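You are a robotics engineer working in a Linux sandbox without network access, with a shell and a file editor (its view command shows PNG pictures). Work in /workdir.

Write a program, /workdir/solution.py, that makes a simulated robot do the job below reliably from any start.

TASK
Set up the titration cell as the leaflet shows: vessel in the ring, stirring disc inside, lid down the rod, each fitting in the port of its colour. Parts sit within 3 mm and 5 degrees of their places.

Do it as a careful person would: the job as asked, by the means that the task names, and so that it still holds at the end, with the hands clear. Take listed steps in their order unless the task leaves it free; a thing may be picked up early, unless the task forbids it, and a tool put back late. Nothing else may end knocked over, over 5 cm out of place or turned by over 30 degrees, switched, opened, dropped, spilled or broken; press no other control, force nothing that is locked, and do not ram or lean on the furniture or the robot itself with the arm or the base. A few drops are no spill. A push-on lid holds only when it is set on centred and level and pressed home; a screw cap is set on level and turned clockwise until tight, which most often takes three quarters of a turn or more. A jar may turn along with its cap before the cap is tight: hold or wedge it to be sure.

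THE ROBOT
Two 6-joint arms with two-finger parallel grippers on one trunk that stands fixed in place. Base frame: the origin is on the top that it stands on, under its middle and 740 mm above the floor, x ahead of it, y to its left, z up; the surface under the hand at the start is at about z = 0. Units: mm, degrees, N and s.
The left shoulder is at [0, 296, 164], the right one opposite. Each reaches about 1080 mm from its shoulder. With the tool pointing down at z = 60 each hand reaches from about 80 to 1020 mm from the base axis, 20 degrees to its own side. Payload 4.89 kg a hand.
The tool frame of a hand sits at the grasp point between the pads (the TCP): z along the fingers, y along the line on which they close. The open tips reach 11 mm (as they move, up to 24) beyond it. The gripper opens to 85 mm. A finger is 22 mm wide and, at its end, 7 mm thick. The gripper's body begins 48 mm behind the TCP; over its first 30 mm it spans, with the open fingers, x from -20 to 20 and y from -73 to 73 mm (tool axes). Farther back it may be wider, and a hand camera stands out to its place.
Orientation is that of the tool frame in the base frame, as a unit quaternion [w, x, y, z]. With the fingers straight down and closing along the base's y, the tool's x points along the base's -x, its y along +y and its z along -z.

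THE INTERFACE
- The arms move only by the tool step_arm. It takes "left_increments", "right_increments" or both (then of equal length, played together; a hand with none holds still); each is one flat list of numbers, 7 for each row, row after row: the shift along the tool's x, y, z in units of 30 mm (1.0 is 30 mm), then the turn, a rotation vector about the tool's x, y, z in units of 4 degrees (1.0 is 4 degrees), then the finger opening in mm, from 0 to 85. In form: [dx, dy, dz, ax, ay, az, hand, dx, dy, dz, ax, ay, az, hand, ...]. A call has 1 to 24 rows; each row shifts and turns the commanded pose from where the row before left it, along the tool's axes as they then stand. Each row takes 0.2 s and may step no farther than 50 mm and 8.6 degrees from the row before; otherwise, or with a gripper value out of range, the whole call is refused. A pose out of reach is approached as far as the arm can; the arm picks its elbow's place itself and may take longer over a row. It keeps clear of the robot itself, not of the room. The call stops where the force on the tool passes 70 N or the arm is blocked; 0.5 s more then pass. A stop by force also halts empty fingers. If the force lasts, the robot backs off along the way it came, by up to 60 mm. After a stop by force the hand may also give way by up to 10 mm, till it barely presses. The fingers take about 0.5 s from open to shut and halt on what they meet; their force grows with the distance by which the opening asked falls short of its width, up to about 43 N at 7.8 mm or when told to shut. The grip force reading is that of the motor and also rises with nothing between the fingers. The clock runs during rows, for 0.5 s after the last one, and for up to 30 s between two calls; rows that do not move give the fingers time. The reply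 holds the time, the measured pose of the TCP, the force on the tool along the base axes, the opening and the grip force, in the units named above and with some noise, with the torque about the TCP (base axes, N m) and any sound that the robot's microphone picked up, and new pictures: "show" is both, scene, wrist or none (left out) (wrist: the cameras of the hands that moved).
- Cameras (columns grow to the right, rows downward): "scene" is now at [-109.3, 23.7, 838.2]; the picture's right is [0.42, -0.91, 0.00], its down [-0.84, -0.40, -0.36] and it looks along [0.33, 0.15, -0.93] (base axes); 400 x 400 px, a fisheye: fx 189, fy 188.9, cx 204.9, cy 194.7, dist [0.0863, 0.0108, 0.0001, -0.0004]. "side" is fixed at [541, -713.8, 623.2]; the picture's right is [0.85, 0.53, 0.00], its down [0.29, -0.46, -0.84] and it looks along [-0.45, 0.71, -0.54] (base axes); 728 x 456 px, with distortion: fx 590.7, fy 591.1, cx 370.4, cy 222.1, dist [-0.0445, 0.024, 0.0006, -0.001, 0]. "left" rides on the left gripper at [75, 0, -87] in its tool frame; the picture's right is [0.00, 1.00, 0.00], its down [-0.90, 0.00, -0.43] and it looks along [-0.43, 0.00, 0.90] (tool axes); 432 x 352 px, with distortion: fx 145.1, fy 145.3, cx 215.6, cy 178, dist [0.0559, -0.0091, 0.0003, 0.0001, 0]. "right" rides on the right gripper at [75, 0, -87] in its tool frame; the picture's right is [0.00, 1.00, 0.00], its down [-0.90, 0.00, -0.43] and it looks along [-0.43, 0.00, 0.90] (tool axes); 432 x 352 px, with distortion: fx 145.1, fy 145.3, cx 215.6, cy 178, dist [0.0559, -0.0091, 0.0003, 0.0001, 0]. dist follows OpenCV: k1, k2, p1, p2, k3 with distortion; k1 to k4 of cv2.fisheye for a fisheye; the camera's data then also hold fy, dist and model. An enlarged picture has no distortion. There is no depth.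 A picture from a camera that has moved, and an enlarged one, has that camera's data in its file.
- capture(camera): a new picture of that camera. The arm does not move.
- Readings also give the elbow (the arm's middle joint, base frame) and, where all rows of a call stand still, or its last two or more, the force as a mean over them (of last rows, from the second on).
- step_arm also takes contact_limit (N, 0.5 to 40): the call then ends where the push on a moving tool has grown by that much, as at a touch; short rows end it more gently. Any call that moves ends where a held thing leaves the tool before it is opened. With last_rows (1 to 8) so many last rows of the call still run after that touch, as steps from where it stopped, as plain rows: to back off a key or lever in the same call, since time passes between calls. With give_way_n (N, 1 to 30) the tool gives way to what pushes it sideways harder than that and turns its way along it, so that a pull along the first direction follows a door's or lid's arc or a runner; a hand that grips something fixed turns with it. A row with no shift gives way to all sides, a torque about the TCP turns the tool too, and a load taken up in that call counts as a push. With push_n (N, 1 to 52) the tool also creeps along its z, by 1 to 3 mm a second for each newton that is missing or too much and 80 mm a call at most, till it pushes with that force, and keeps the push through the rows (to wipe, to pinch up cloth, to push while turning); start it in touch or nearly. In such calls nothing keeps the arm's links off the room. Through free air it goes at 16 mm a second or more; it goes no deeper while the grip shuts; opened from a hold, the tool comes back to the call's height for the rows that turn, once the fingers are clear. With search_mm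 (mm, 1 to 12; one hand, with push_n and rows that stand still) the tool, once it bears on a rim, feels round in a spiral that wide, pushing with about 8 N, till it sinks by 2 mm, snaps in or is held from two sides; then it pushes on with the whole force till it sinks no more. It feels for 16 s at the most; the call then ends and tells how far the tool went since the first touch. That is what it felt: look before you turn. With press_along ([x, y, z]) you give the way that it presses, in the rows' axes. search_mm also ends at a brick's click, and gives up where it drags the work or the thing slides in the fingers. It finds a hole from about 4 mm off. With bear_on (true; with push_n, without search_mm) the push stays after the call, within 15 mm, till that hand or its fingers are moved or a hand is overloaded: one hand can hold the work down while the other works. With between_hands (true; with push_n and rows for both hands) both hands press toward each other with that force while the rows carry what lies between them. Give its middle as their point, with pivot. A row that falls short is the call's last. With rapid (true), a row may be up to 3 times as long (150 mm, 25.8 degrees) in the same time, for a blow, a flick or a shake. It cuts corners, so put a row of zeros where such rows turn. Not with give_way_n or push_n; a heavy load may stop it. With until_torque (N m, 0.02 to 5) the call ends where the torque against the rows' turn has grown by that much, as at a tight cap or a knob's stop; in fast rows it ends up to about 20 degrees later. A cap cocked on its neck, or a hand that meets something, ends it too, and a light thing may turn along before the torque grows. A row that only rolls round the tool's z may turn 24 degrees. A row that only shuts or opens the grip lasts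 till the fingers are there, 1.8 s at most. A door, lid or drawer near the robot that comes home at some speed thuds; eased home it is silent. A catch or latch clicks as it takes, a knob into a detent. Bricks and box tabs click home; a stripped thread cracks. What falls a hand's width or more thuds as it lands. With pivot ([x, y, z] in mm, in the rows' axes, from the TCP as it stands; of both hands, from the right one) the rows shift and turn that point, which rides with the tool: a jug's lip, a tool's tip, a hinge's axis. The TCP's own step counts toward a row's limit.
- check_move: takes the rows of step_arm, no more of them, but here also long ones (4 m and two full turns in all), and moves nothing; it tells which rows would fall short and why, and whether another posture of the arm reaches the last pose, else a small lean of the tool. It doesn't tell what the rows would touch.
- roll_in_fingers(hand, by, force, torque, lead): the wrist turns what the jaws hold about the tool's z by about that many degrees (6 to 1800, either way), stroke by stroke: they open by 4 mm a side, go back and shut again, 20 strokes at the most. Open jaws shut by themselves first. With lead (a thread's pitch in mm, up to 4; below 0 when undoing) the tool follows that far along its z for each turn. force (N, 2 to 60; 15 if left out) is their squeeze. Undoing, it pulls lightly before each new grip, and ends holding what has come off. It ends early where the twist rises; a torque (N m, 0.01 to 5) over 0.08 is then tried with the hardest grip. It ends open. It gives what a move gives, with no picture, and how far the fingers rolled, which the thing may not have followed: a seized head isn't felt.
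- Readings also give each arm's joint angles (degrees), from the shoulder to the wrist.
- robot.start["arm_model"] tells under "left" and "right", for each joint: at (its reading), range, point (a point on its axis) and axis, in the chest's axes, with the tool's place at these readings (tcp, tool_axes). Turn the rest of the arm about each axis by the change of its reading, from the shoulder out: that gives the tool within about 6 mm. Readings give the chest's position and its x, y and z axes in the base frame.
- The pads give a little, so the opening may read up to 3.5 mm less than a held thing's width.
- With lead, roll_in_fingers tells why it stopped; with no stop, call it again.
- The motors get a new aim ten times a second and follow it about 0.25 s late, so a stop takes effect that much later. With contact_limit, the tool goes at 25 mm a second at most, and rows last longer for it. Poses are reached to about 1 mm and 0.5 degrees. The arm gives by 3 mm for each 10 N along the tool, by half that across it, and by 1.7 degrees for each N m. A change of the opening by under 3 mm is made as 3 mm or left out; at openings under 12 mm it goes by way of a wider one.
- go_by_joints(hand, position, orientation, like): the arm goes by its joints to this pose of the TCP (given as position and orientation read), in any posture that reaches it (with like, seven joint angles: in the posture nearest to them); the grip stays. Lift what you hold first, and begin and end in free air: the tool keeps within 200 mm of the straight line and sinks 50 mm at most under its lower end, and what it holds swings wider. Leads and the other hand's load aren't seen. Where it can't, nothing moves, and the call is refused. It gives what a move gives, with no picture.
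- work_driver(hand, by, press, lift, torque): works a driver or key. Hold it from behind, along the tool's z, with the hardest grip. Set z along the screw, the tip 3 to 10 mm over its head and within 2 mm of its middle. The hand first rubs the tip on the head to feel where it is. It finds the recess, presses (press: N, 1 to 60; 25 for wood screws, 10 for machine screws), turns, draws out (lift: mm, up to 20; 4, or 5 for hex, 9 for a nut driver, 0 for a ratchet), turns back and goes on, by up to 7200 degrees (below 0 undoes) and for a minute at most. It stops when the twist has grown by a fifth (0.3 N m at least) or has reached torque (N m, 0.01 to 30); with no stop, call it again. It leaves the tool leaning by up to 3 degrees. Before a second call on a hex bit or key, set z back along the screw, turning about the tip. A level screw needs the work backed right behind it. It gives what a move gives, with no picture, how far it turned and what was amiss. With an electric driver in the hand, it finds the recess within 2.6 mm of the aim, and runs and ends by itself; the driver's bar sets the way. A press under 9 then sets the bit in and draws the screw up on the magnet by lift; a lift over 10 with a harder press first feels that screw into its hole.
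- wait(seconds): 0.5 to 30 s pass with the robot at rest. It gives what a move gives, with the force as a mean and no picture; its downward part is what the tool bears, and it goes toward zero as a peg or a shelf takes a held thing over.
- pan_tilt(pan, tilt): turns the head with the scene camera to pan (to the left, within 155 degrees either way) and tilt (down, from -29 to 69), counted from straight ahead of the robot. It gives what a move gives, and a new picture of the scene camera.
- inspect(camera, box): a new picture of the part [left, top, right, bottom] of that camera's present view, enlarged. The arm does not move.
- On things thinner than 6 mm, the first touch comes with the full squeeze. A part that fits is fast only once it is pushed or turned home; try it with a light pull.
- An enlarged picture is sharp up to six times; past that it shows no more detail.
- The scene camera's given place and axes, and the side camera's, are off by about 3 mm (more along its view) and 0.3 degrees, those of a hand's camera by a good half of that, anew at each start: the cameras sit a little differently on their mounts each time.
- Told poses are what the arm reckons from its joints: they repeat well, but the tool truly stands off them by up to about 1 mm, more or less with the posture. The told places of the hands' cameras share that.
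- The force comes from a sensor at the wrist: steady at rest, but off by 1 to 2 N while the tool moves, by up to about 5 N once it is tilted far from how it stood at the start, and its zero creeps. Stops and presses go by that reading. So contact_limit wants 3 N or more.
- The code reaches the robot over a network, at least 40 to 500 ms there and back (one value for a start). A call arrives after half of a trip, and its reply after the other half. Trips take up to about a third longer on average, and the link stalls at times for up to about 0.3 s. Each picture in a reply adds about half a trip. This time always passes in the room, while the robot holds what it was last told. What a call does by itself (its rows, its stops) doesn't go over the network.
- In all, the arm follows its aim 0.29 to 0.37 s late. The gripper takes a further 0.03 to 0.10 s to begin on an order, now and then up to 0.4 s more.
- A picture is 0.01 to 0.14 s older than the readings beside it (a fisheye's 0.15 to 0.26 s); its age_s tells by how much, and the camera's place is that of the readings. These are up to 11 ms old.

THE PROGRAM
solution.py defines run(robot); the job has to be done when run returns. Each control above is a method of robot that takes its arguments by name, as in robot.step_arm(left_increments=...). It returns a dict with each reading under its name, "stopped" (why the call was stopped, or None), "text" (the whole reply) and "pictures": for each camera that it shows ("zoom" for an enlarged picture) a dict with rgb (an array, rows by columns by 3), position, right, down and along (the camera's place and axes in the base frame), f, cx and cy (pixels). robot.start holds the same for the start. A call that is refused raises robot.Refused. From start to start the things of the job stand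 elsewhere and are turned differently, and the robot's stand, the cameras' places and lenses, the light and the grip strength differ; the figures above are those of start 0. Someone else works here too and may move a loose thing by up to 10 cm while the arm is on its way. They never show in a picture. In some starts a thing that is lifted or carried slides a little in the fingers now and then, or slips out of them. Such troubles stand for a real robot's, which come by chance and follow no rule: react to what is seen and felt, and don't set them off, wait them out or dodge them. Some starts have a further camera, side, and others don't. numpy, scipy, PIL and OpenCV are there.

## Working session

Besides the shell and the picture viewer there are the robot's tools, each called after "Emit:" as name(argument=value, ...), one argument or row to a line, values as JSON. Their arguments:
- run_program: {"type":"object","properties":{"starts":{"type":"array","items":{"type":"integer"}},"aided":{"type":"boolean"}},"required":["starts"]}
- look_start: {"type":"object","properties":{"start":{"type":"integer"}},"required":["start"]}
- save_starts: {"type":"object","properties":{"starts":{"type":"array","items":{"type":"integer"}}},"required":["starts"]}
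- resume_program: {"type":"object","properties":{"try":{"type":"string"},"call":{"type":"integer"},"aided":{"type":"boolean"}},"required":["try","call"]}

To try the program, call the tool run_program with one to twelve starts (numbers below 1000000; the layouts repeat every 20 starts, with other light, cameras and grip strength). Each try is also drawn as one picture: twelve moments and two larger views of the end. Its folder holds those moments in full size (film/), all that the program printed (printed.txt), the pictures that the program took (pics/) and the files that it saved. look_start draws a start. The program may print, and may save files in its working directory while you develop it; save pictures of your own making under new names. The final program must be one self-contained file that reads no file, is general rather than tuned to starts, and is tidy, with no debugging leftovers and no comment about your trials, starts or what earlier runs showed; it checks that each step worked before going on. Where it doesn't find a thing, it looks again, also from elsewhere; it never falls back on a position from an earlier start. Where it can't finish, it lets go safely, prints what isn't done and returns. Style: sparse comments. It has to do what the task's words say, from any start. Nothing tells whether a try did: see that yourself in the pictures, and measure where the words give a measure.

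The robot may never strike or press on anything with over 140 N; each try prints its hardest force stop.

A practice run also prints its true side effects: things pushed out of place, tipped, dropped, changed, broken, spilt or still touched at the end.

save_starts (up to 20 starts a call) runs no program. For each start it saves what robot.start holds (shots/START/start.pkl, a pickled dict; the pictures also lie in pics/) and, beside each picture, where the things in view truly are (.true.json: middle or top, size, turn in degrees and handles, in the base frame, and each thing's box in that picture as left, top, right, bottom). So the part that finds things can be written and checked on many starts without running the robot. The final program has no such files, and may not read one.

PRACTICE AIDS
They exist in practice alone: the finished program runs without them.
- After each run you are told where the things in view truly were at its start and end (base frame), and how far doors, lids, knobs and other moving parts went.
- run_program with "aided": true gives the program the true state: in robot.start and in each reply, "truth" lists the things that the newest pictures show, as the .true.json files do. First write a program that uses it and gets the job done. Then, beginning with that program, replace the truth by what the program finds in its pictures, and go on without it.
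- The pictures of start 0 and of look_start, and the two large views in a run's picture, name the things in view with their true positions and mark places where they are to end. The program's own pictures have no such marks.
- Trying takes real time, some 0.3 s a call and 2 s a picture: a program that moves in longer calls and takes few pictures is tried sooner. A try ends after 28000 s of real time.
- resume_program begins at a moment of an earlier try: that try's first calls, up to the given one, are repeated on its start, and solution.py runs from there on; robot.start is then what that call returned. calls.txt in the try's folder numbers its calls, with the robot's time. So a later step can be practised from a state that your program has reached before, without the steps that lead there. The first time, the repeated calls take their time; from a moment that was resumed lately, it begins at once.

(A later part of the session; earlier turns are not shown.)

```bash
cd /workdir; python3 -c "
import pickle,json,glob
for s in range(20):
    d=pickle.load(open(f'shots/{s}/start.pkl','rb'))
    th={}
    for f in glob.glob(f'shots/{s}/pics/*.true.json'):
        for t in json.load(open(f))['things']: th[t['name']]=t
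    print('==',s,list(d['pictures']),d['left_position'],d['right_position'],d['chest position'],d['pictures']['scene']['position'],d['text'].splitlines()[-1])
    for n,t in th.items(): print('   ',n,t['centre'],t['size'],t['yaw'],t['tilt'],t['foot_top_z'], {k:v for k,v in t.items() if k not in ('name','centre','size','yaw','tilt','foot_top_z','box')} or '')
"
```

```text
== 0 ['scene', 'right', 'left', 'side'] [560.1, 30.1, 269.5] [494.2, -331.4, 339.9] [0.0, 0.1, 163.9] [-109.3   23.7  838.2] head pan, tilt: [25.2, 68.8]
    titration stand [287.0, -49.0, 80.0] [100.0, 140.0, 160.0] -96.0 0 [0.0, 160.0] 
    titration vessel [302.0, 262.0, 48.0] [60.0, 60.0, 80.0] -74.0 0 [8.0, 88.0] 
    stirring disc [234.0, 328.0, 11.0] [22.0, 22.0, 10.0] 167.0 90 [-3.0, 24.0] 
    cell lid [272.0, 139.0, 22.0] [70.0, 113.0, 27.0] 152.0 0 [8.0, 35.0] 
    septum plug [275.0, -266.0, 76.0] [16.0, 16.0, 32.0] -76.0 0 [60.0, 92.0] 
    dosing tip [254.0, -185.0, 61.0] [14.0, 14.0, 90.0] -76.0 0 [16.0, 106.0] 
    platinum electrode [285.0, -307.0, 69.0] [15.0, 15.0, 111.0] -76.0 0 [13.0, 124.0] 
    drying tube [264.0, -226.0, 102.0] [17.0, 17.0, 88.0] -76.0 0 [58.0, 146.0] 
    titration cell leaflet [546.0, 41.0, 133.0] [420.0, 193.0, 265.0] -89.0 0 [0.0, 265.0] 
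    lens wipe box [590.0, -510.0, 35.0] [110.0, 110.0, 70.0] -97.0 0 [0.0, 70.0] 
    fitting holder [265.0, -247.0, 37.0] [190.0, 80.0, 74.0] -76.0 0 [0.0, 74.0] 
    cell parts holder [246.0, 212.0, 4.0] [200.0, 140.0, 8.0] -98.0 0 [0.0, 8.0] 
== 1 ['scene', 'right', 'left', 'side'] [560.7, -7.2, 334.7] [538.2, -467.2, 356.1] [0.1, -0.1, 164.1] [-104.2    3.7  838.2] head pan, tilt: [3.8, 68.8]
    titration stand [323.0, -80.0, 80.0] [100.0, 140.0, 160.0] 44.0 0 [0.0, 160.0] 
    titration vessel [375.0, 277.0, 46.0] [60.0, 60.0, 80.0] 40.0 15 [-4.0, 95.0] 
    stirring disc [299.0, 222.0, 13.0] [22.0, 22.0, 10.0] -88.0 0 [8.0, 18.0] 
    cell lid [329.0, 117.0, 22.0] [70.0, 113.0, 27.0] 52.0 0 [8.0, 35.0] 
    septum plug [302.0, -312.0, 76.0] [16.0, 16.0, 32.0] -88.0 0 [60.0, 92.0] 
    dosing tip [298.0, -228.0, 61.0] [14.0, 14.0, 90.0] -88.0 0 [16.0, 106.0] 
    platinum electrode [304.0, -354.0, 69.0] [15.0, 15.0, 111.0] -88.0 0 [13.0, 124.0] 
    drying tube [300.0, -270.0, 102.0] [17.0, 17.0, 88.0] -88.0 0 [58.0, 146.0] 
    titration cell leaflet [550.0, -23.0, 133.0] [420.0, 193.0, 265.0] -94.0 0 [0.0, 265.0] 
    lens wipe box [640.0, -560.0, 35.0] [110.0, 110.0, 70.0] -97.0 0 [0.0, 70.0] 
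    cell parts holder [339.0, 163.0, 4.0] [200.0, 140.0, 8.0] -88.0 0 [0.0, 8.0] 
    fitting holder [297.0, -291.0, 37.0] [190.0, 80.0, 74.0] -88.0 0 [0.0, 74.0] 
== 2 ['scene', 'right', 'left', 'side'] [560.9, -6.6, 316.1] [601.7, -475.1, 273.6] [-0.0, 0.1, 163.9] [-104.1    2.1  838.2] head pan, tilt: [2.2, 68.8]
    titration stand [343.0, -50.0, 80.0] [100.0, 140.0, 160.0] 19.0 0 [0.0, 160.0] 
    titration vessel [361.0, 283.0, 48.0] [60.0, 60.0, 80.0] -113.0 0 [8.0, 88.0] 
    stirring disc [280.0, 253.0, 13.0] [22.0, 22.0, 10.0] 61.0 0 [8.0, 18.0] 
    cell lid [293.0, 121.0, 22.0] [70.0, 113.0, 27.0] -115.0 0 [8.0, 35.0] 
    septum plug [308.0, -312.0, 76.0] [16.0, 16.0, 32.0] -104.0 0 [60.0, 92.0] 
    platinum electrode [298.0, -353.0, 69.0] [15.0, 15.0, 111.0] -104.0 0 [13.0, 124.0] 
    drying tube [319.0, -272.0, 102.0] [17.0, 17.0, 88.0] -104.0 0 [58.0, 146.0] 
    titration cell leaflet [583.0, 35.0, 133.0] [420.0, 193.0, 265.0] -89.0 0 [0.0, 265.0] 
    lens wipe box [640.0, -560.0, 35.0] [110.0, 110.0, 70.0] -97.0 0 [0.0, 70.0] 
    fitting holder [310.0, -291.0, 37.0] [190.0, 80.0, 74.0] -104.0 0 [0.0, 74.0] 
== 3 ['scene', 'right', 'left', 'side'] [561.2, 1.4, 347.5] [448.6, -406.7, 284.9] [0.1, -0.1, 164.0] [-99.8 -19.4 844.3] head pan, tilt: [-17.9, 62.9]
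    titration stand [353.0, -49.0, 80.0] [100.0, 140.0, 160.0] -113.0 0 [0.0, 160.0] 
    titration vessel [376.0, 301.0, 46.0] [60.0, 60.0, 80.0] -47.0 15 [-3.0, 95.0] 
    stirring disc [283.0, 251.0, 13.0] [22.0, 22.0, 10.0] -92.0 0 [8.0, 18.0] 
    cell lid [325.0, 118.0, 22.0] [70.0, 113.0, 27.0] -80.0 0 [8.0, 35.0] 
    septum plug [311.0, -348.0, 76.0] [16.0, 16.0, 32.0] -115.0 0 [60.0, 92.0] 
    dosing tip [347.0, -272.0, 61.0] [14.0, 14.0, 90.0] -115.0 0 [16.0, 106.0] 
    platinum electrode [293.0, -386.0, 69.0] [15.0, 15.0, 111.0] -115.0 0 [13.0, 124.0] 
    drying tube [329.0, -310.0, 102.0] [17.0, 17.0, 88.0] -115.0 0 [58.0, 146.0] 
    titration cell leaflet [590.0, -25.0, 133.0] [420.0, 193.0, 265.0] -94.0 0 [0.0, 265.0] 
    fitting holder [317.0, -327.0, 37.0] [190.0, 80.0, 74.0] -115.0 0 [0.0, 74.0] 
    lens wipe box [640.0, -560.0, 35.0] [110.0, 110.0, 70.0] -97.0 0 [0.0, 70.0] 
== 4 ['scene', 'right', 'left', 'side'] [543.6, 140.1, 310.9] [488.2, -275.9, 329.6] [0.1, -0.1, 164.0] [-98.5  30.3 849.5] head pan, tilt: [26.2, 58.3]
    titration stand [293.0, -14.0, 80.0] [100.0, 140.0, 160.0] 111.0 0 [0.0, 160.0] 
    titration vessel [372.0, 364.0, 48.0] [60.0, 60.0, 80.0] 126.0 0 [8.0, 88.0] 
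    stirring disc [299.0, 312.0, 13.0] [22.0, 22.0, 10.0] -75.0 0 [8.0, 18.0] 
    cell lid [342.0, 246.0, 22.0] [70.0, 113.0, 27.0] -57.0 0 [8.0, 35.0] 
    septum plug [334.0, -266.0, 76.0] [16.0, 16.0, 32.0] -113.0 0 [60.0, 92.0] 
    dosing tip [367.0, -189.0, 61.0] [14.0, 14.0, 90.0] -113.0 0 [16.0, 106.0] 
    platinum electrode [317.0, -304.0, 69.0] [15.0, 15.0, 111.0] -113.0 0 [13.0, 124.0] 
    drying tube [351.0, -227.0, 102.0] [17.0, 17.0, 88.0] -113.0 0 [58.0, 146.0] 
    titration cell leaflet [592.0, -44.0, 133.0] [420.0, 193.0, 265.0] -85.0 0 [0.0, 265.0] 
    fitting holder [339.0, -245.0, 37.0] [190.0, 80.0, 74.0] -113.0 0 [0.0, 74.0] 
    lens wipe box [640.0, -460.0, 35.0] [110.0, 110.0, 70.0] -97.0 0 [0.0, 70.0] 
    cell parts holder [351.0, 264.0, 4.0] [200.0, 140.0, 8.0] -75.0 0 [0.0, 8.0] 
== 5 ['scene', 'right', 'left', 'side'] [533.2, 174.5, 285.1] [602.0, -356.3, 272.8] [0.1, -0.0, 164.0] [-104.5   -7.1  838.1] head pan, tilt: [-7.3, 68.8]
    titration stand [346.0, 31.0, 80.0] [100.0, 140.0, 160.0] 68.0 0 [0.0, 160.0] 
    titration vessel [367.0, 351.0, 48.0] [60.0, 60.0, 80.0] 57.0 0 [8.0, 88.0] 
    stirring disc [274.0, 314.0, 13.0] [22.0, 22.0, 10.0] -87.0 0 [8.0, 18.0] 
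    cell lid [279.0, 185.0, 22.0] [70.0, 113.0, 27.0] -29.0 0 [8.0, 35.0] 
    septum plug [297.0, -268.0, 76.0] [16.0, 16.0, 32.0] -82.0 0 [60.0, 92.0] 
    dosing tip [285.0, -185.0, 61.0] [14.0, 14.0, 90.0] -82.0 0 [16.0, 106.0] 
    platinum electrode [303.0, -310.0, 69.0] [15.0, 15.0, 111.0] -82.0 0 [13.0, 124.0] 
    drying tube [291.0, -227.0, 102.0] [17.0, 17.0, 88.0] -82.0 0 [58.0, 146.0] 
    lens wipe box [640.0, -460.0, 35.0] [110.0, 110.0, 70.0] -97.0 0 [0.0, 70.0] 
    titration cell leaflet [619.0, 14.0, 133.0] [420.0, 193.0, 265.0] -91.0 0 [0.0, 265.0] 
    cell parts holder [315.0, 256.0, 4.0] [200.0, 140.0, 8.0] -87.0 0 [0.0, 8.0] 
    fitting holder [290.0, -248.0, 37.0] [190.0, 80.0, 74.0] -82.0 0 [0.0, 74.0] 
== 6 ['scene', 'right', 'left', 'side'] [552.0, 98.1, 295.3] [609.1, -347.5, 275.8] [-0.1, -0.0, 164.1] [-111.9  -28.4  838.2] head pan, tilt: [-30.5, 68.8]
    titration stand [260.0, -21.0, 80.0] [100.0, 140.0, 160.0] -115.0 0 [0.0, 160.0] 
    titration vessel [297.0, 274.0, 48.0] [60.0, 60.0, 80.0] -97.0 0 [8.0, 88.0] 
    stirring disc [231.0, 282.0, 13.0] [22.0, 22.0, 10.0] -97.0 0 [8.0, 18.0] 
    cell lid [239.0, 158.0, 22.0] [70.0, 113.0, 27.0] 31.0 0 [8.0, 35.0] 
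    septum plug [297.0, -234.0, 76.0] [16.0, 16.0, 32.0] -99.0 0 [60.0, 92.0] 
    dosing tip [311.0, -151.0, 61.0] [14.0, 14.0, 90.0] -99.0 0 [16.0, 106.0] 
    platinum electrode [290.0, -275.0, 69.0] [15.0, 15.0, 111.0] -99.0 0 [13.0, 124.0] 
    drying tube [304.0, -192.0, 102.0] [17.0, 17.0, 88.0] -99.0 0 [58.0, 146.0] 
    titration cell leaflet [539.0, -60.0, 133.0] [420.0, 193.0, 265.0] -89.0 0 [0.0, 265.0] 
    lens wipe box [590.0, -510.0, 35.0] [110.0, 110.0, 70.0] -97.0 0 [0.0, 70.0] 
    fitting holder [296.0, -212.0, 37.0] [190.0, 80.0, 74.0] -99.0 0 [0.0, 74.0] 
    cell parts holder [262.0, 218.0, 4.0] [200.0, 140.0, 8.0] -97.0 0 [0.0, 8.0] 
== 7 ['scene', 'right', 'left', 'side'] [472.9, -40.5, 295.9] [314.9, -788.1, 285.0] [0.2, -0.1, 164.1] [-115.4  -37.9  840.3] head pan, tilt: [-40.4, 66.7]
    titration stand [307.0, -170.0, 80.0] [100.0, 140.0, 160.0] 106.0 0 [0.0, 160.0] 
    titration vessel [303.0, 218.0, 48.0] [60.0, 60.0, 80.0] -102.0 0 [8.0, 88.0] 
    stirring disc [239.0, 232.0, 13.0] [22.0, 22.0, 10.0] -102.0 0 [8.0, 18.0] 
    cell lid [294.0, 101.0, 22.0] [70.0, 113.0, 27.0] 114.0 0 [8.0, 35.0] 
    septum plug [307.0, -420.0, 76.0] [16.0, 16.0, 32.0] -95.0 0 [60.0, 92.0] 
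    dosing tip [314.0, -336.0, 61.0] [14.0, 14.0, 90.0] -95.0 0 [16.0, 106.0] 
    platinum electrode [303.0, -462.0, 69.0] [15.0, 15.0, 111.0] -95.0 0 [13.0, 124.0] 
    drying tube [310.0, -378.0, 102.0] [17.0, 17.0, 88.0] -95.0 0 [58.0, 146.0] 
    titration cell leaflet [534.0, -131.0, 133.0] [420.0, 193.0, 265.0] -85.0 0 [0.0, 265.0] 
    lens wipe box [590.0, -610.0, 35.0] [110.0, 110.0, 70.0] -97.0 0 [0.0, 70.0] 
    cell parts holder [263.0, 165.0, 4.0] [200.0, 140.0, 8.0] -102.0 0 [0.0, 8.0] 
== 8 ['scene', 'right', 'left', 'side'] [529.0, 289.8, 361.2] [638.9, -169.2, 261.6] [-0.0, -0.0, 163.9] [-104.6    7.2  838.2] head pan, tilt: [7.4, 68.8]
    titration stand [335.0, 46.0, 80.0] [100.0, 140.0, 160.0] -177.0 0 [0.0, 160.0] 
    titration vessel [341.0, 409.0, 48.0] [60.0, 60.0, 80.0] -105.0 0 [8.0, 88.0] 
    stirring disc [277.0, 427.0, 13.0] [22.0, 22.0, 10.0] -105.0 0 [8.0, 18.0] 
    cell lid [337.0, 274.0, 22.0] [70.0, 113.0, 27.0] 39.0 0 [8.0, 35.0] 
    septum plug [317.0, -181.0, 76.0] [16.0, 16.0, 32.0] -76.0 0 [60.0, 92.0] 
    dosing tip [296.0, -99.0, 61.0] [14.0, 14.0, 90.0] -76.0 0 [16.0, 106.0] 
    platinum electrode [327.0, -221.0, 69.0] [15.0, 15.0, 111.0] -76.0 0 [13.0, 124.0] 
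    drying tube [307.0, -140.0, 102.0] [17.0, 17.0, 88.0] -76.0 0 [58.0, 146.0] 
    titration cell leaflet [558.0, 166.0, 133.0] [420.0, 193.0, 265.0] -97.0 0 [0.0, 265.0] 
    lens wipe box [640.0, -410.0, 35.0] [110.0, 110.0, 70.0] -97.0 0 [0.0, 70.0] 
    fitting holder [308.0, -161.0, 37.0] [190.0, 80.0, 74.0] -76.0 0 [0.0, 74.0] 
    cell parts holder [298.0, 359.0, 4.0] [200.0, 140.0, 8.0] -105.0 0 [0.0, 8.0] 
== 9 ['scene', 'right', 'left', 'side'] [544.5, 135.6, 284.8] [582.7, -408.5, 287.2] [0.2, 0.0, 164.0] [-104.4    5.8  838.1] head pan, tilt: [6.0, 68.8]
    titration stand [318.0, -26.0, 80.0] [100.0, 140.0, 160.0] 105.0 0 [0.0, 160.0] 
    titration vessel [224.0, 282.0, 48.0] [60.0, 60.0, 80.0] 107.0 0 [8.0, 88.0] 
    stirring disc [315.0, 264.0, 13.0] [22.0, 22.0, 10.0] 12.0 0 [8.0, 18.0] 
    cell lid [246.0, 150.0, 18.0] [70.0, 113.0, 27.0] -105.0 18 [-12.0, 48.0] 
    septum plug [234.0, -249.0, 76.0] [16.0, 16.0, 32.0] -90.0 0 [60.0, 92.0] 
    dosing tip [235.0, -165.0, 61.0] [14.0, 14.0, 90.0] -90.0 0 [16.0, 106.0] 
    platinum electrode [234.0, -291.0, 69.0] [15.0, 15.0, 111.0] -90.0 0 [13.0, 124.0] 
    drying tube [234.0, -207.0, 102.0] [17.0, 17.0, 88.0] -90.0 0 [58.0, 146.0] 
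    titration cell leaflet [532.0, 36.0, 133.0] [420.0, 193.0, 265.0] -86.0 0 [0.0, 265.0] 
    lens wipe box [590.0, -510.0, 35.0] [110.0, 110.0, 70.0] -97.0 0 [0.0, 70.0] 
    cell parts holder [247.0, 266.0, 4.0] [200.0, 140.0, 8.0] -79.0 0 [0.0, 8.0] 
== 10 ['scene', 'right', 'left', 'side'] [560.8, 11.6, 314.1] [511.0, -354.1, 364.5] [0.1, 0.1, 163.9] [-87.2 -34.9 866. ] head pan, tilt: [-25.6, 45.7]
    titration stand [254.0, -34.0, 80.0] [100.0, 140.0, 160.0] 166.0 0 [0.0, 160.0] 
    titration vessel [317.0, 287.0, 48.0] [60.0, 60.0, 80.0] -115.0 0 [8.0, 88.0] 
    stirring disc [257.0, 316.0, 13.0] [22.0, 22.0, 10.0] -115.0 0 [8.0, 18.0] 
    cell lid [296.0, 140.0, 22.0] [70.0, 113.0, 27.0] -78.0 0 [8.0, 35.0] 
    septum plug [267.0, -289.0, 76.0] [16.0, 16.0, 32.0] -101.0 0 [60.0, 92.0] 
    dosing tip [283.0, -207.0, 61.0] [14.0, 14.0, 90.0] -101.0 0 [16.0, 106.0] 
    platinum electrode [260.0, -331.0, 69.0] [15.0, 15.0, 111.0] -101.0 0 [13.0, 124.0] 
    drying tube [275.0, -248.0, 102.0] [17.0, 17.0, 88.0] -101.0 0 [58.0, 146.0] 
    titration cell leaflet [531.0, 80.0, 133.0] [420.0, 193.0, 265.0] -99.0 0 [0.0, 265.0] 
    lens wipe box [590.0, -510.0, 35.0] [110.0, 110.0, 70.0] -97.0 0 [0.0, 70.0] 
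    fitting holder [267.0, -268.0, 37.0] [190.0, 80.0, 74.0] -101.0 0 [0.0, 74.0] 
== 11 ['scene', 'right', 'left', 'side'] [556.6, 70.9, 288.3] [617.7, -492.5, 260.3] [-0.0, -0.1, 164.0] [-88.  -10.1 854.4] head pan, tilt: [-7.9, 54.4]
    titration stand [225.0, -16.0, 80.0] [100.0, 140.0, 160.0] 146.0 0 [0.0, 160.0] 
    titration vessel [264.0, 278.0, 48.0] [60.0, 60.0, 80.0] 78.0 0 [8.0, 88.0] 
    stirring disc [188.0, 327.0, 10.0] [22.0, 22.0, 10.0] 23.0 37 [-3.0, 23.0] 
    cell lid [188.0, 151.0, 22.0] [70.0, 113.0, 27.0] -66.0 0 [8.0, 35.0] 
    septum plug [207.0, -311.0, 76.0] [16.0, 16.0, 32.0] -93.0 0 [60.0, 92.0] 
    dosing tip [212.0, -227.0, 61.0] [14.0, 14.0, 90.0] -93.0 0 [16.0, 106.0] 
    platinum electrode [205.0, -353.0, 69.0] [15.0, 15.0, 111.0] -93.0 0 [13.0, 124.0] 
    drying tube [210.0, -269.0, 102.0] [17.0, 17.0, 88.0] -93.0 0 [58.0, 146.0] 
    lens wipe box [540.0, -510.0, 35.0] [110.0, 110.0, 70.0] -97.0 0 [0.0, 70.0] 
    titration cell leaflet [455.0, 0.0, 133.0] [420.0, 193.0, 265.0] -98.0 0 [0.0, 265.0] 
== 12 ['scene', 'right', 'left', 'side'] [560.3, 33.2, 266.1] [516.0, -357.7, 272.6] [0.0, 0.1, 164.0] [-86.1 -35.1 867.9] head pan, tilt: [-25.4, 44.4]
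    titration stand [359.0, -39.0, 80.0] [100.0, 140.0, 160.0] -157.0 0 [0.0, 160.0] 
    titration vessel [365.0, 292.0, 48.0] [60.0, 60.0, 80.0] -111.0 0 [8.0, 88.0] 
    stirring disc [304.0, 317.0, 13.0] [22.0, 22.0, 10.0] -111.0 0 [8.0, 18.0] 
    cell lid [351.0, 164.0, 22.0] [70.0, 113.0, 27.0] -64.0 0 [8.0, 35.0] 
    septum plug [287.0, -319.0, 76.0] [16.0, 16.0, 32.0] -92.0 0 [60.0, 92.0] 
    dosing tip [290.0, -235.0, 61.0] [14.0, 14.0, 90.0] -92.0 0 [16.0, 106.0] 
    platinum electrode [285.0, -361.0, 69.0] [15.0, 15.0, 111.0] -92.0 0 [13.0, 124.0] 
    drying tube [288.0, -277.0, 102.0] [17.0, 17.0, 88.0] -92.0 0 [58.0, 146.0] 
    titration cell leaflet [599.0, 26.0, 133.0] [420.0, 193.0, 265.0] -96.0 0 [0.0, 265.0] 
    lens wipe box [640.0, -510.0, 35.0] [110.0, 110.0, 70.0] -97.0 0 [0.0, 70.0] 
    fitting holder [283.0, -298.0, 37.0] [190.0, 80.0, 74.0] -92.0 0 [0.0, 74.0] 
    cell parts holder [317.0, 247.0, 4.0] [200.0, 140.0, 8.0] -111.0 0 [0.0, 8.0] 
== 13 ['scene', 'right', 'left', 'side'] [522.4, 204.4, 304.8] [560.0, -246.0, 348.1] [-0.1, -0.1, 163.8] [-88.6  12.3 854.1] head pan, tilt: [9.8, 54.7]
    titration stand [357.0, 11.0, 80.0] [100.0, 140.0, 160.0] -57.0 0 [0.0, 160.0] 
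    titration vessel [347.0, 329.0, 48.0] [60.0, 60.0, 80.0] -88.0 0 [8.0, 88.0] 
    stirring disc [281.0, 348.0, 13.0] [22.0, 22.0, 10.0] -125.0 0 [8.0, 18.0] 
    cell lid [343.0, 211.0, 22.0] [70.0, 113.0, 27.0] -107.0 0 [8.0, 35.0] 
    septum plug [317.0, -239.0, 76.0] [16.0, 16.0, 32.0] -117.0 0 [60.0, 92.0] 
    dosing tip [355.0, -164.0, 61.0] [14.0, 14.0, 90.0] -117.0 0 [16.0, 106.0] 
    platinum electrode [298.0, -276.0, 69.0] [15.0, 15.0, 111.0] -117.0 0 [13.0, 124.0] 
    drying tube [336.0, -201.0, 102.0] [17.0, 17.0, 88.0] -117.0 0 [58.0, 146.0] 
    titration cell leaflet [571.0, 9.0, 133.0] [420.0, 193.0, 265.0] -88.0 0 [0.0, 265.0] 
    cell parts holder [321.0, 268.0, 4.0] [200.0, 140.0, 8.0] -88.0 0 [0.0, 8.0] 
    lens wipe box [640.0, -460.0, 35.0] [110.0, 110.0, 70.0] -97.0 0 [0.0, 70.0] 
    fitting holder [323.0, -218.0, 37.0] [190.0, 80.0, 74.0] -117.0 0 [0.0, 74.0] 
== 14 ['scene', 'right', 'left', 'side'] [552.3, 98.2, 260.8] [467.1, -398.6, 296.5] [-0.2, -0.1, 164.2] [-108.9  -22.7  838.2] head pan, tilt: [-23.9, 68.8]
    titration stand [185.0, -19.0, 80.0] [100.0, 140.0, 160.0] -172.0 0 [0.0, 160.0] 
    titration vessel [269.0, 330.0, 48.0] [60.0, 60.0, 80.0] 120.0 0 [8.0, 88.0] 
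    stirring disc [195.0, 288.0, 13.0] [22.0, 22.0, 10.0] 50.0 0 [8.0, 18.0] 
    cell lid [251.0, 161.0, 22.0] [70.0, 113.0, 27.0] -106.0 0 [8.0, 35.0] 
    septum plug [222.0, -263.0, 76.0] [16.0, 16.0, 32.0] -101.0 0 [60.0, 92.0] 
    dosing tip [238.0, -180.0, 61.0] [14.0, 14.0, 90.0] -101.0 0 [16.0, 106.0] 
    platinum electrode [213.0, -304.0, 69.0] [15.0, 15.0, 111.0] -101.0 0 [13.0, 124.0] 
    drying tube [230.0, -221.0, 102.0] [17.0, 17.0, 88.0] -101.0 0 [58.0, 146.0] 
    titration cell leaflet [456.0, 64.0, 133.0] [420.0, 193.0, 265.0] -84.0 0 [0.0, 265.0] 
    lens wipe box [540.0, -510.0, 35.0] [110.0, 110.0, 70.0] -97.0 0 [0.0, 70.0] 
    fitting holder [222.0, -241.0, 37.0] [190.0, 80.0, 74.0] -101.0 0 [0.0, 74.0] 
== 15 ['scene', 'right', 'left', 'side'] [622.8, 405.4, 338.4] [550.6, -109.0, 327.1] [0.1, -0.1, 164.1] [-103.9   32.3  845.7] head pan, tilt: [29.9, 61.6]
    titration stand [342.0, 77.0, 80.0] [100.0, 140.0, 160.0] 66.0 0 [0.0, 160.0] 
    titration vessel [344.0, 412.0, 48.0] [60.0, 60.0, 80.0] -33.0 0 [8.0, 88.0] 
    stirring disc [272.0, 406.0, 13.0] [22.0, 22.0, 10.0] -100.0 0 [8.0, 18.0] 
    cell lid [371.0, 309.0, 22.0] [70.0, 113.0, 27.0] -97.0 0 [8.0, 35.0] 
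    septum plug [349.0, -149.0, 76.0] [16.0, 16.0, 32.0] -56.0 0 [60.0, 92.0] 
    dosing tip [302.0, -80.0, 61.0] [14.0, 14.0, 90.0] -56.0 0 [16.0, 106.0] 
    platinum electrode [372.0, -184.0, 69.0] [15.0, 15.0, 111.0] -56.0 0 [13.0, 124.0] 
    drying tube [326.0, -115.0, 102.0] [17.0, 17.0, 88.0] -56.0 0 [58.0, 146.0] 
    titration cell leaflet [593.0, 28.0, 133.0] [420.0, 193.0, 265.0] -87.0 0 [0.0, 265.0] 
    fitting holder [334.0, -134.0, 37.0] [190.0, 80.0, 74.0] -56.0 0 [0.0, 74.0] 
    label tape roll [640.0, 590.0, 10.0] [64.0, 64.0, 19.0] -90.0 0 [0.0, 19.0] 
    lens wipe box [640.0, -410.0, 35.0] [110.0, 110.0, 70.0] -97.0 0 [0.0, 70.0] 
== 16 ['scene', 'right', 'left', 'side'] [385.7, -44.0, 338.6] [448.9, -427.5, 262.6] [-0.0, 0.1, 164.0] [-83.9 -27.6 866.3] head pan, tilt: [-20.0, 45.5]
    titration stand [239.0, -67.0, 80.0] [100.0, 140.0, 160.0] -68.0 0 [0.0, 160.0] 
    titration vessel [330.0, 220.0, 48.0] [60.0, 60.0, 80.0] -34.0 0 [8.0, 88.0] 
    stirring disc [235.0, 211.0, 13.0] [22.0, 22.0, 10.0] -89.0 0 [8.0, 18.0] 
    cell lid [315.0, 83.0, 22.0] [70.0, 113.0, 27.0] -172.0 0 [8.0, 35.0] 
    septum plug [287.0, -311.0, 76.0] [16.0, 16.0, 32.0] -90.0 0 [60.0, 92.0] 
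    dosing tip [286.0, -227.0, 61.0] [14.0, 14.0, 90.0] -90.0 0 [16.0, 106.0] 
    platinum electrode [287.0, -353.0, 69.0] [15.0, 15.0, 111.0] -90.0 0 [13.0, 124.0] 
    drying tube [286.0, -269.0, 102.0] [17.0, 17.0, 88.0] -90.0 0 [58.0, 146.0] 
    titration cell leaflet [510.0, -129.0, 133.0] [420.0, 193.0, 265.0] -94.0 0 [0.0, 265.0] 
    lens wipe box [590.0, -560.0, 35.0] [110.0, 110.0, 70.0] -97.0 0 [0.0, 70.0] 
    fitting holder [283.0, -290.0, 37.0] [190.0, 80.0, 74.0] -90.0 0 [0.0, 74.0] 
    cell parts holder [274.0, 152.0, 4.0] [200.0, 140.0, 8.0] -89.0 0 [0.0, 8.0] 
== 17 ['scene', 'right', 'left', 'side'] [383.9, -60.3, 320.4] [391.4, -472.4, 352.3] [0.1, -0.1, 163.9] [-105.   -10.   838.1] head pan, tilt: [-10.3, 68.8]
    titration stand [343.0, -114.0, 80.0] [100.0, 140.0, 160.0] 70.0 0 [0.0, 160.0] 
    titration vessel [346.0, 266.0, 48.0] [60.0, 60.0, 80.0] 56.0 0 [8.0, 88.0] 
    stirring disc [288.0, 183.0, 13.0] [22.0, 22.0, 10.0] 112.0 0 [8.0, 18.0] 
    cell lid [314.0, 80.0, 19.0] [70.0, 113.0, 27.0] -155.0 13 [-9.0, 46.0] 
    septum plug [294.0, -369.0, 76.0] [16.0, 16.0, 32.0] -84.0 0 [60.0, 92.0] 
    dosing tip [285.0, -285.0, 61.0] [14.0, 14.0, 90.0] -84.0 0 [16.0, 106.0] 
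    platinum electrode [299.0, -411.0, 69.0] [15.0, 15.0, 111.0] -84.0 0 [13.0, 124.0] 
    drying tube [289.0, -327.0, 102.0] [17.0, 17.0, 88.0] -84.0 0 [58.0, 146.0] 
    titration cell leaflet [569.0, -120.0, 133.0] [420.0, 193.0, 265.0] -83.0 0 [0.0, 265.0] 
    fitting holder [288.0, -348.0, 37.0] [190.0, 80.0, 74.0] -84.0 0 [0.0, 74.0] 
    lens wipe box [640.0, -560.0, 35.0] [110.0, 110.0, 70.0] -97.0 0 [0.0, 70.0] 
    cell parts holder [299.0, 194.0, 4.0] [200.0, 140.0, 8.0] -80.0 0 [0.0, 8.0] 
== 18 ['scene', 'right', 'left', 'side'] [536.1, 164.7, 320.6] [542.7, -269.4, 341.5] [0.1, -0.0, 164.0] [-8.590e+01 -2.000e-01  8.561e+02] head pan, tilt: [-0.2, 53.0]
    titration stand [348.0, -4.0, 80.0] [100.0, 140.0, 160.0] 160.0 0 [0.0, 160.0] 
    titration vessel [378.0, 312.0, 48.0] [60.0, 60.0, 80.0] -89.0 0 [8.0, 88.0] 
    stirring disc [312.0, 312.0, 13.0] [22.0, 22.0, 10.0] -89.0 0 [8.0, 18.0] 
    cell lid [363.0, 188.0, 22.0] [70.0, 113.0, 27.0] -35.0 0 [8.0, 35.0] 
    septum plug [297.0, -250.0, 76.0] [16.0, 16.0, 32.0] -95.0 0 [60.0, 92.0] 
    dosing tip [303.0, -166.0, 61.0] [14.0, 14.0, 90.0] -95.0 0 [16.0, 106.0] 
    platinum electrode [293.0, -291.0, 69.0] [15.0, 15.0, 111.0] -95.0 0 [13.0, 124.0] 
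    drying tube [300.0, -208.0, 102.0] [17.0, 17.0, 88.0] -95.0 0 [58.0, 146.0] 
    titration cell leaflet [573.0, -20.0, 133.0] [420.0, 193.0, 265.0] -91.0 0 [0.0, 265.0] 
    cell parts holder [350.0, 252.0, 4.0] [200.0, 140.0, 8.0] -89.0 0 [0.0, 8.0] 
    fitting holder [294.0, -228.0, 37.0] [190.0, 80.0, 74.0] -95.0 0 [0.0, 74.0] 
    lens wipe box [640.0, -510.0, 35.0] [110.0, 110.0, 70.0] -97.0 0 [0.0, 70.0] 
== 19 ['scene', 'right', 'left', 'side'] [529.9, 185.0, 333.0] [535.2, -296.4, 293.0] [-0.1, -0.1, 164.0] [-96.3  15.3 846.4] head pan, tilt: [13.5, 61.0]
    titration stand [319.0, 11.0, 80.0] [100.0, 140.0, 160.0] 85.0 0 [0.0, 160.0] 
    titration vessel [370.0, 333.0, 48.0] [60.0, 60.0, 80.0] -101.0 0 [8.0, 88.0] 
    stirring disc [305.0, 346.0, 13.0] [22.0, 22.0, 10.0] -101.0 0 [8.0, 18.0] 
    cell lid [324.0, 205.0, 22.0] [70.0, 113.0, 27.0] 94.0 0 [8.0, 35.0] 
    septum plug [317.0, -197.0, 76.0] [16.0, 16.0, 32.0] -70.0 0 [60.0, 92.0] 
    dosing tip [289.0, -118.0, 61.0] [14.0, 14.0, 90.0] -70.0 0 [16.0, 106.0] 
    platinum electrode [332.0, -237.0, 69.0] [15.0, 15.0, 111.0] -70.0 0 [13.0, 124.0] 
    drying tube [303.0, -158.0, 102.0] [17.0, 17.0, 88.0] -70.0 0 [58.0, 146.0] 
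    titration cell leaflet [576.0, 21.0, 133.0] [420.0, 193.0, 265.0] -92.0 0 [0.0, 265.0] 
    lens wipe box [640.0, -460.0, 35.0] [110.0, 110.0, 70.0] -97.0 0 [0.0, 70.0] 
    fitting holder [307.0, -179.0, 37.0] [190.0, 80.0, 74.0] -70.0 0 [0.0, 74.0] 
    cell parts holder [330.0, 279.0, 4.0] [200.0, 140.0, 8.0] -101.0 0 [0.0, 8.0] 
```

Emit:
look_start(
  start=1,
)

```text
time: 0.0
left_position: [560.7, -7.2, 334.7]
left_orientation: [0.0, 0.0, 1.0, -0.001]
left_wrist_force: [0.0, 0.0, 0.0]
left_ft_torque: [0.0, 0.0, 0.0]
left_opening: 85.2
left_gripper_force: 0.2
left_joint angles: [28.7, 21.0, 0.0, 66.7, 87.8, 89.9, 28.7]
left_elbow: [189.9, 341.0, 561.1]
right_position: [538.2, -467.2, 356.1]
right_orientation: [0.0, -0.001, 1.0, 0.0]
right_wrist_force: [0.0, 0.0, 0.0]
right_ft_torque: [0.0, 0.0, 0.0]
right_opening: 85.2
right_gripper_force: 0.1
right_joint angles: [-21.8, -4.1, 0.0, 92.6, 88.5, 90.0, -21.9]
right_elbow: [34.0, -401.8, 588.1]
chest position: [0.1, -0.1, 164.1]
chest axes: [[1.0, 0.0, 0.0], [0.0, 1.0, 0.0], [0.0, 0.0, 1.0]]
head pan, tilt: [3.8, 68.8]
pictures: runs/002_start1/pics/000_scene.png, runs/002_start1/pics/000_right.png, runs/002_start1/pics/000_left.png, runs/002_start1/pics/000_side.png
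```

View /workdir/runs/002_start1/pics/000_side.png

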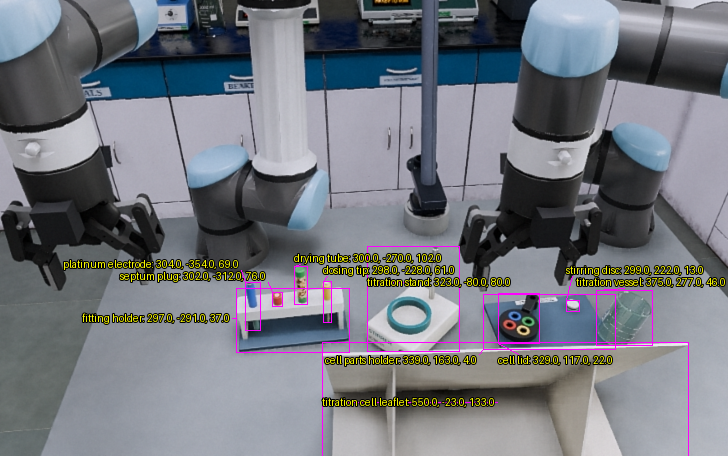

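```bash
cd /workdir; mkdir -p v; python3 -c "
import cv2,numpy as np
ims=[cv2.imread(f'shots/{s}/pics/000_side.png') for s in range(6)]
ims=[cv2.resize(i,(728,456)) for i in ims]
cv2.imwrite('v/a.png',np.vstack([np.hstack(ims[i:i+2]) for i in (0,2,4)]))
ims=[cv2.imread(f'shots/{s}/pics/000_scene.png') for s in range(12)]
print([i.shape for i in ims])
cv2.imwrite('v/b.png',np.vstack([np.hstack(ims[i:i+4]) for i in (0,4,8)]))
"
```

```text
[(400, 400, 3), (400, 400, 3), (400, 400, 3), (400, 400, 3), (400, 400, 3), (400, 400, 3), (400, 400, 3), (400, 400, 3), (400, 400, 3), (400, 400, 3), (400, 400, 3), (400, 400, 3)]
```

View /workdir/v/a.png

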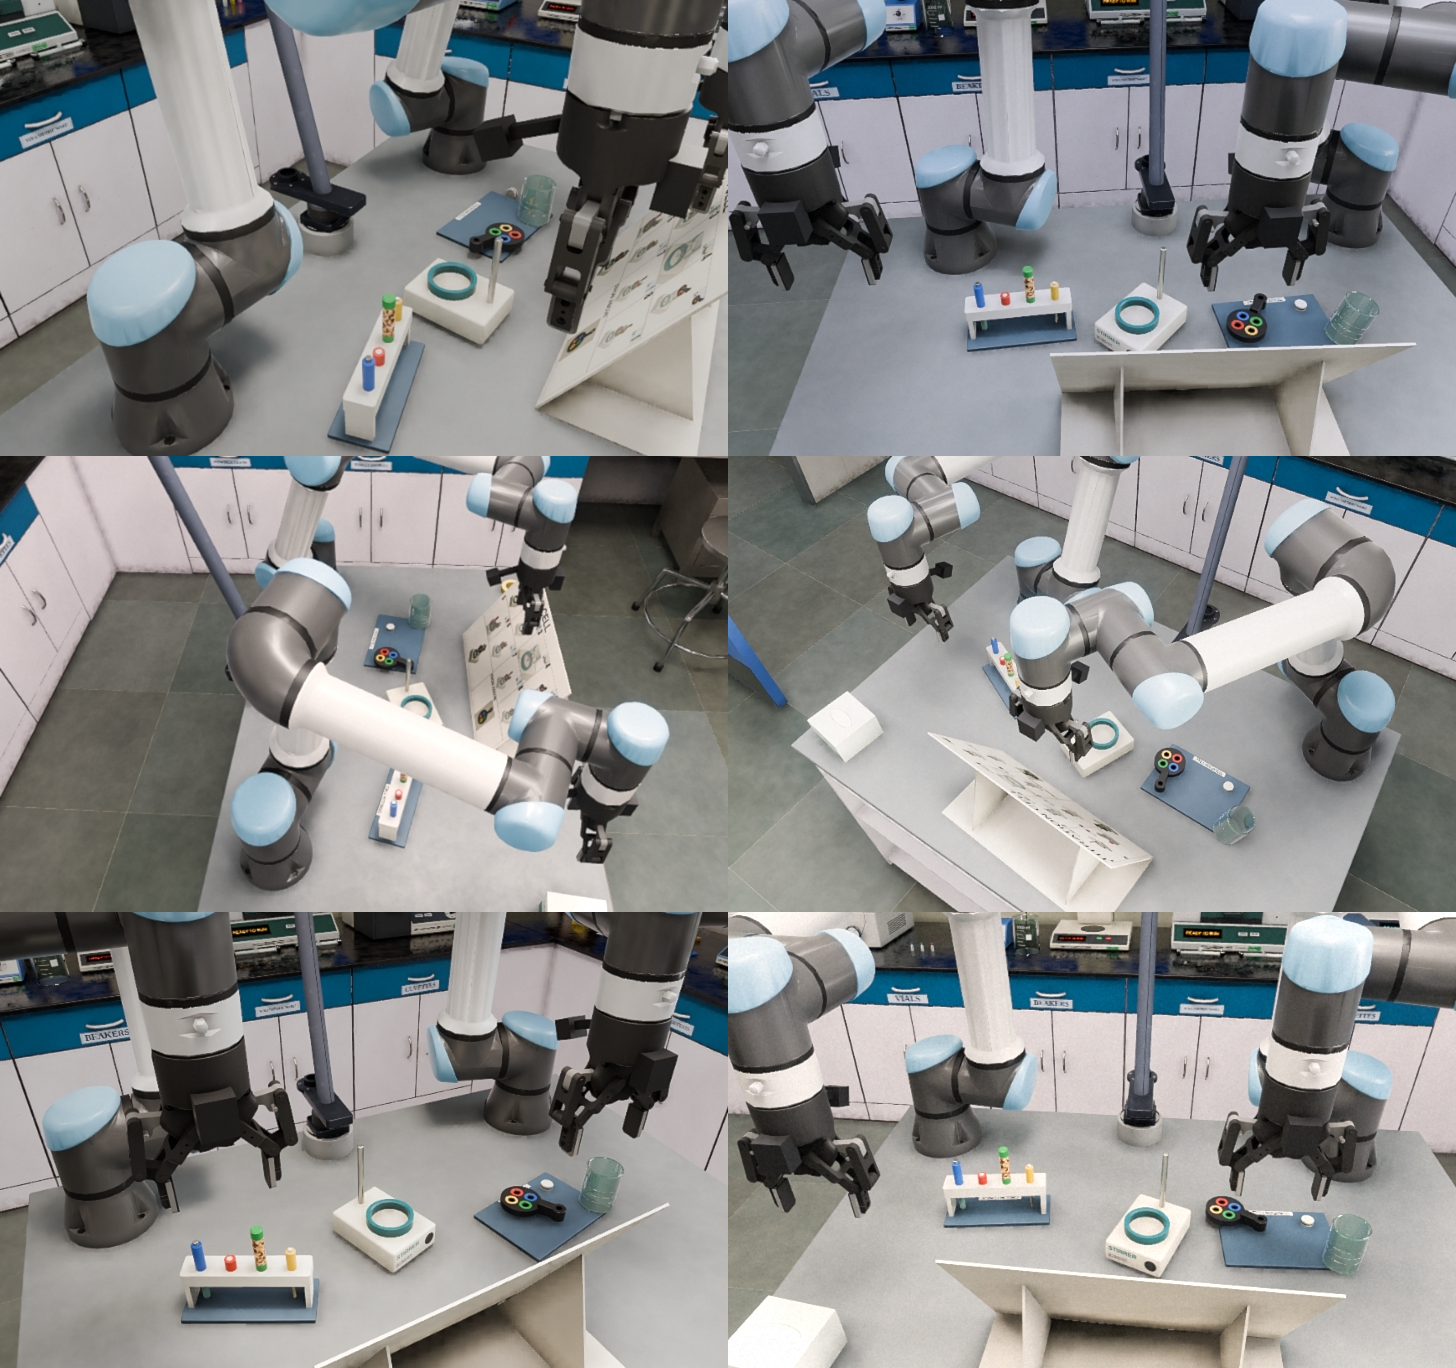

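View /workdir/v/b.png

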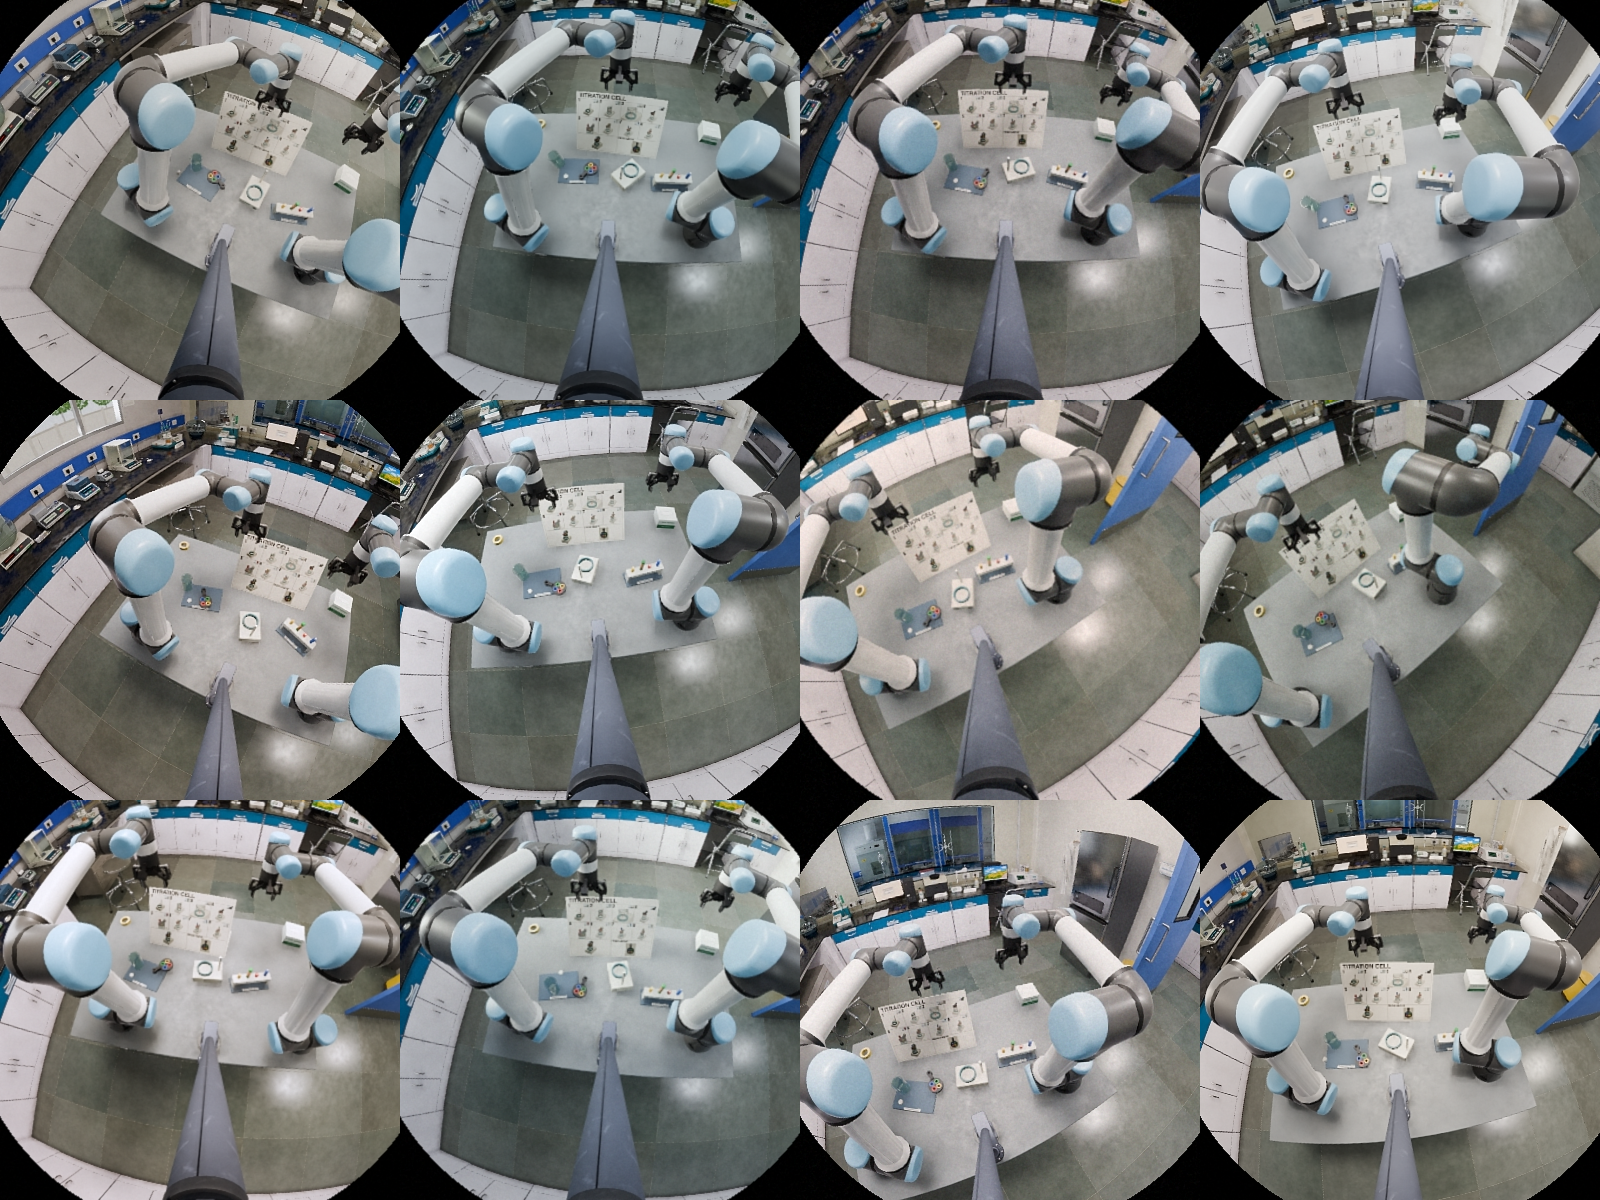

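```bash
cd /workdir; cat > solution.py <<'EOF'
import numpy as np
def run(robot):
    r = robot.pan_tilt(pan=0, tilt=60)
    p = r['pictures']['scene']
    print({k:v for k,v in p.items() if k!='rgb'})
    import cv2
    def proj(P):
        R=np.array([p['right'],p['down'],p['along']])
        c=R@(np.array(P)-p['position'])
        K=np.array([[p['f'],0,p['cx']],[0,p['fy'],p['cy']],[0,0,1]])
        return cv2.fisheye.projectPoints(c.reshape(1,1,3),np.zeros(3),np.zeros(3),K,np.array(p['dist']))[0].ravel()
    for P,h in [((550,-23,133),50),((550,80,190),28),((550,-130,190),28),((500,80,70),28),((500,-130,70),28),((323,-80,60),30),((339,190,20),33),((300,-291,60),33)]:
        u,v=proj(P)
        z=robot.inspect(camera='scene',box=[int(u-h),int(v-h),int(u+h),int(v+h)])
        print({k:(v if k!='rgb' else v.shape) for k,v in z['pictures']['zoom'].items()})
    print(z['text'])
    print(z.keys())
EOF
```

```text
(no output)
```

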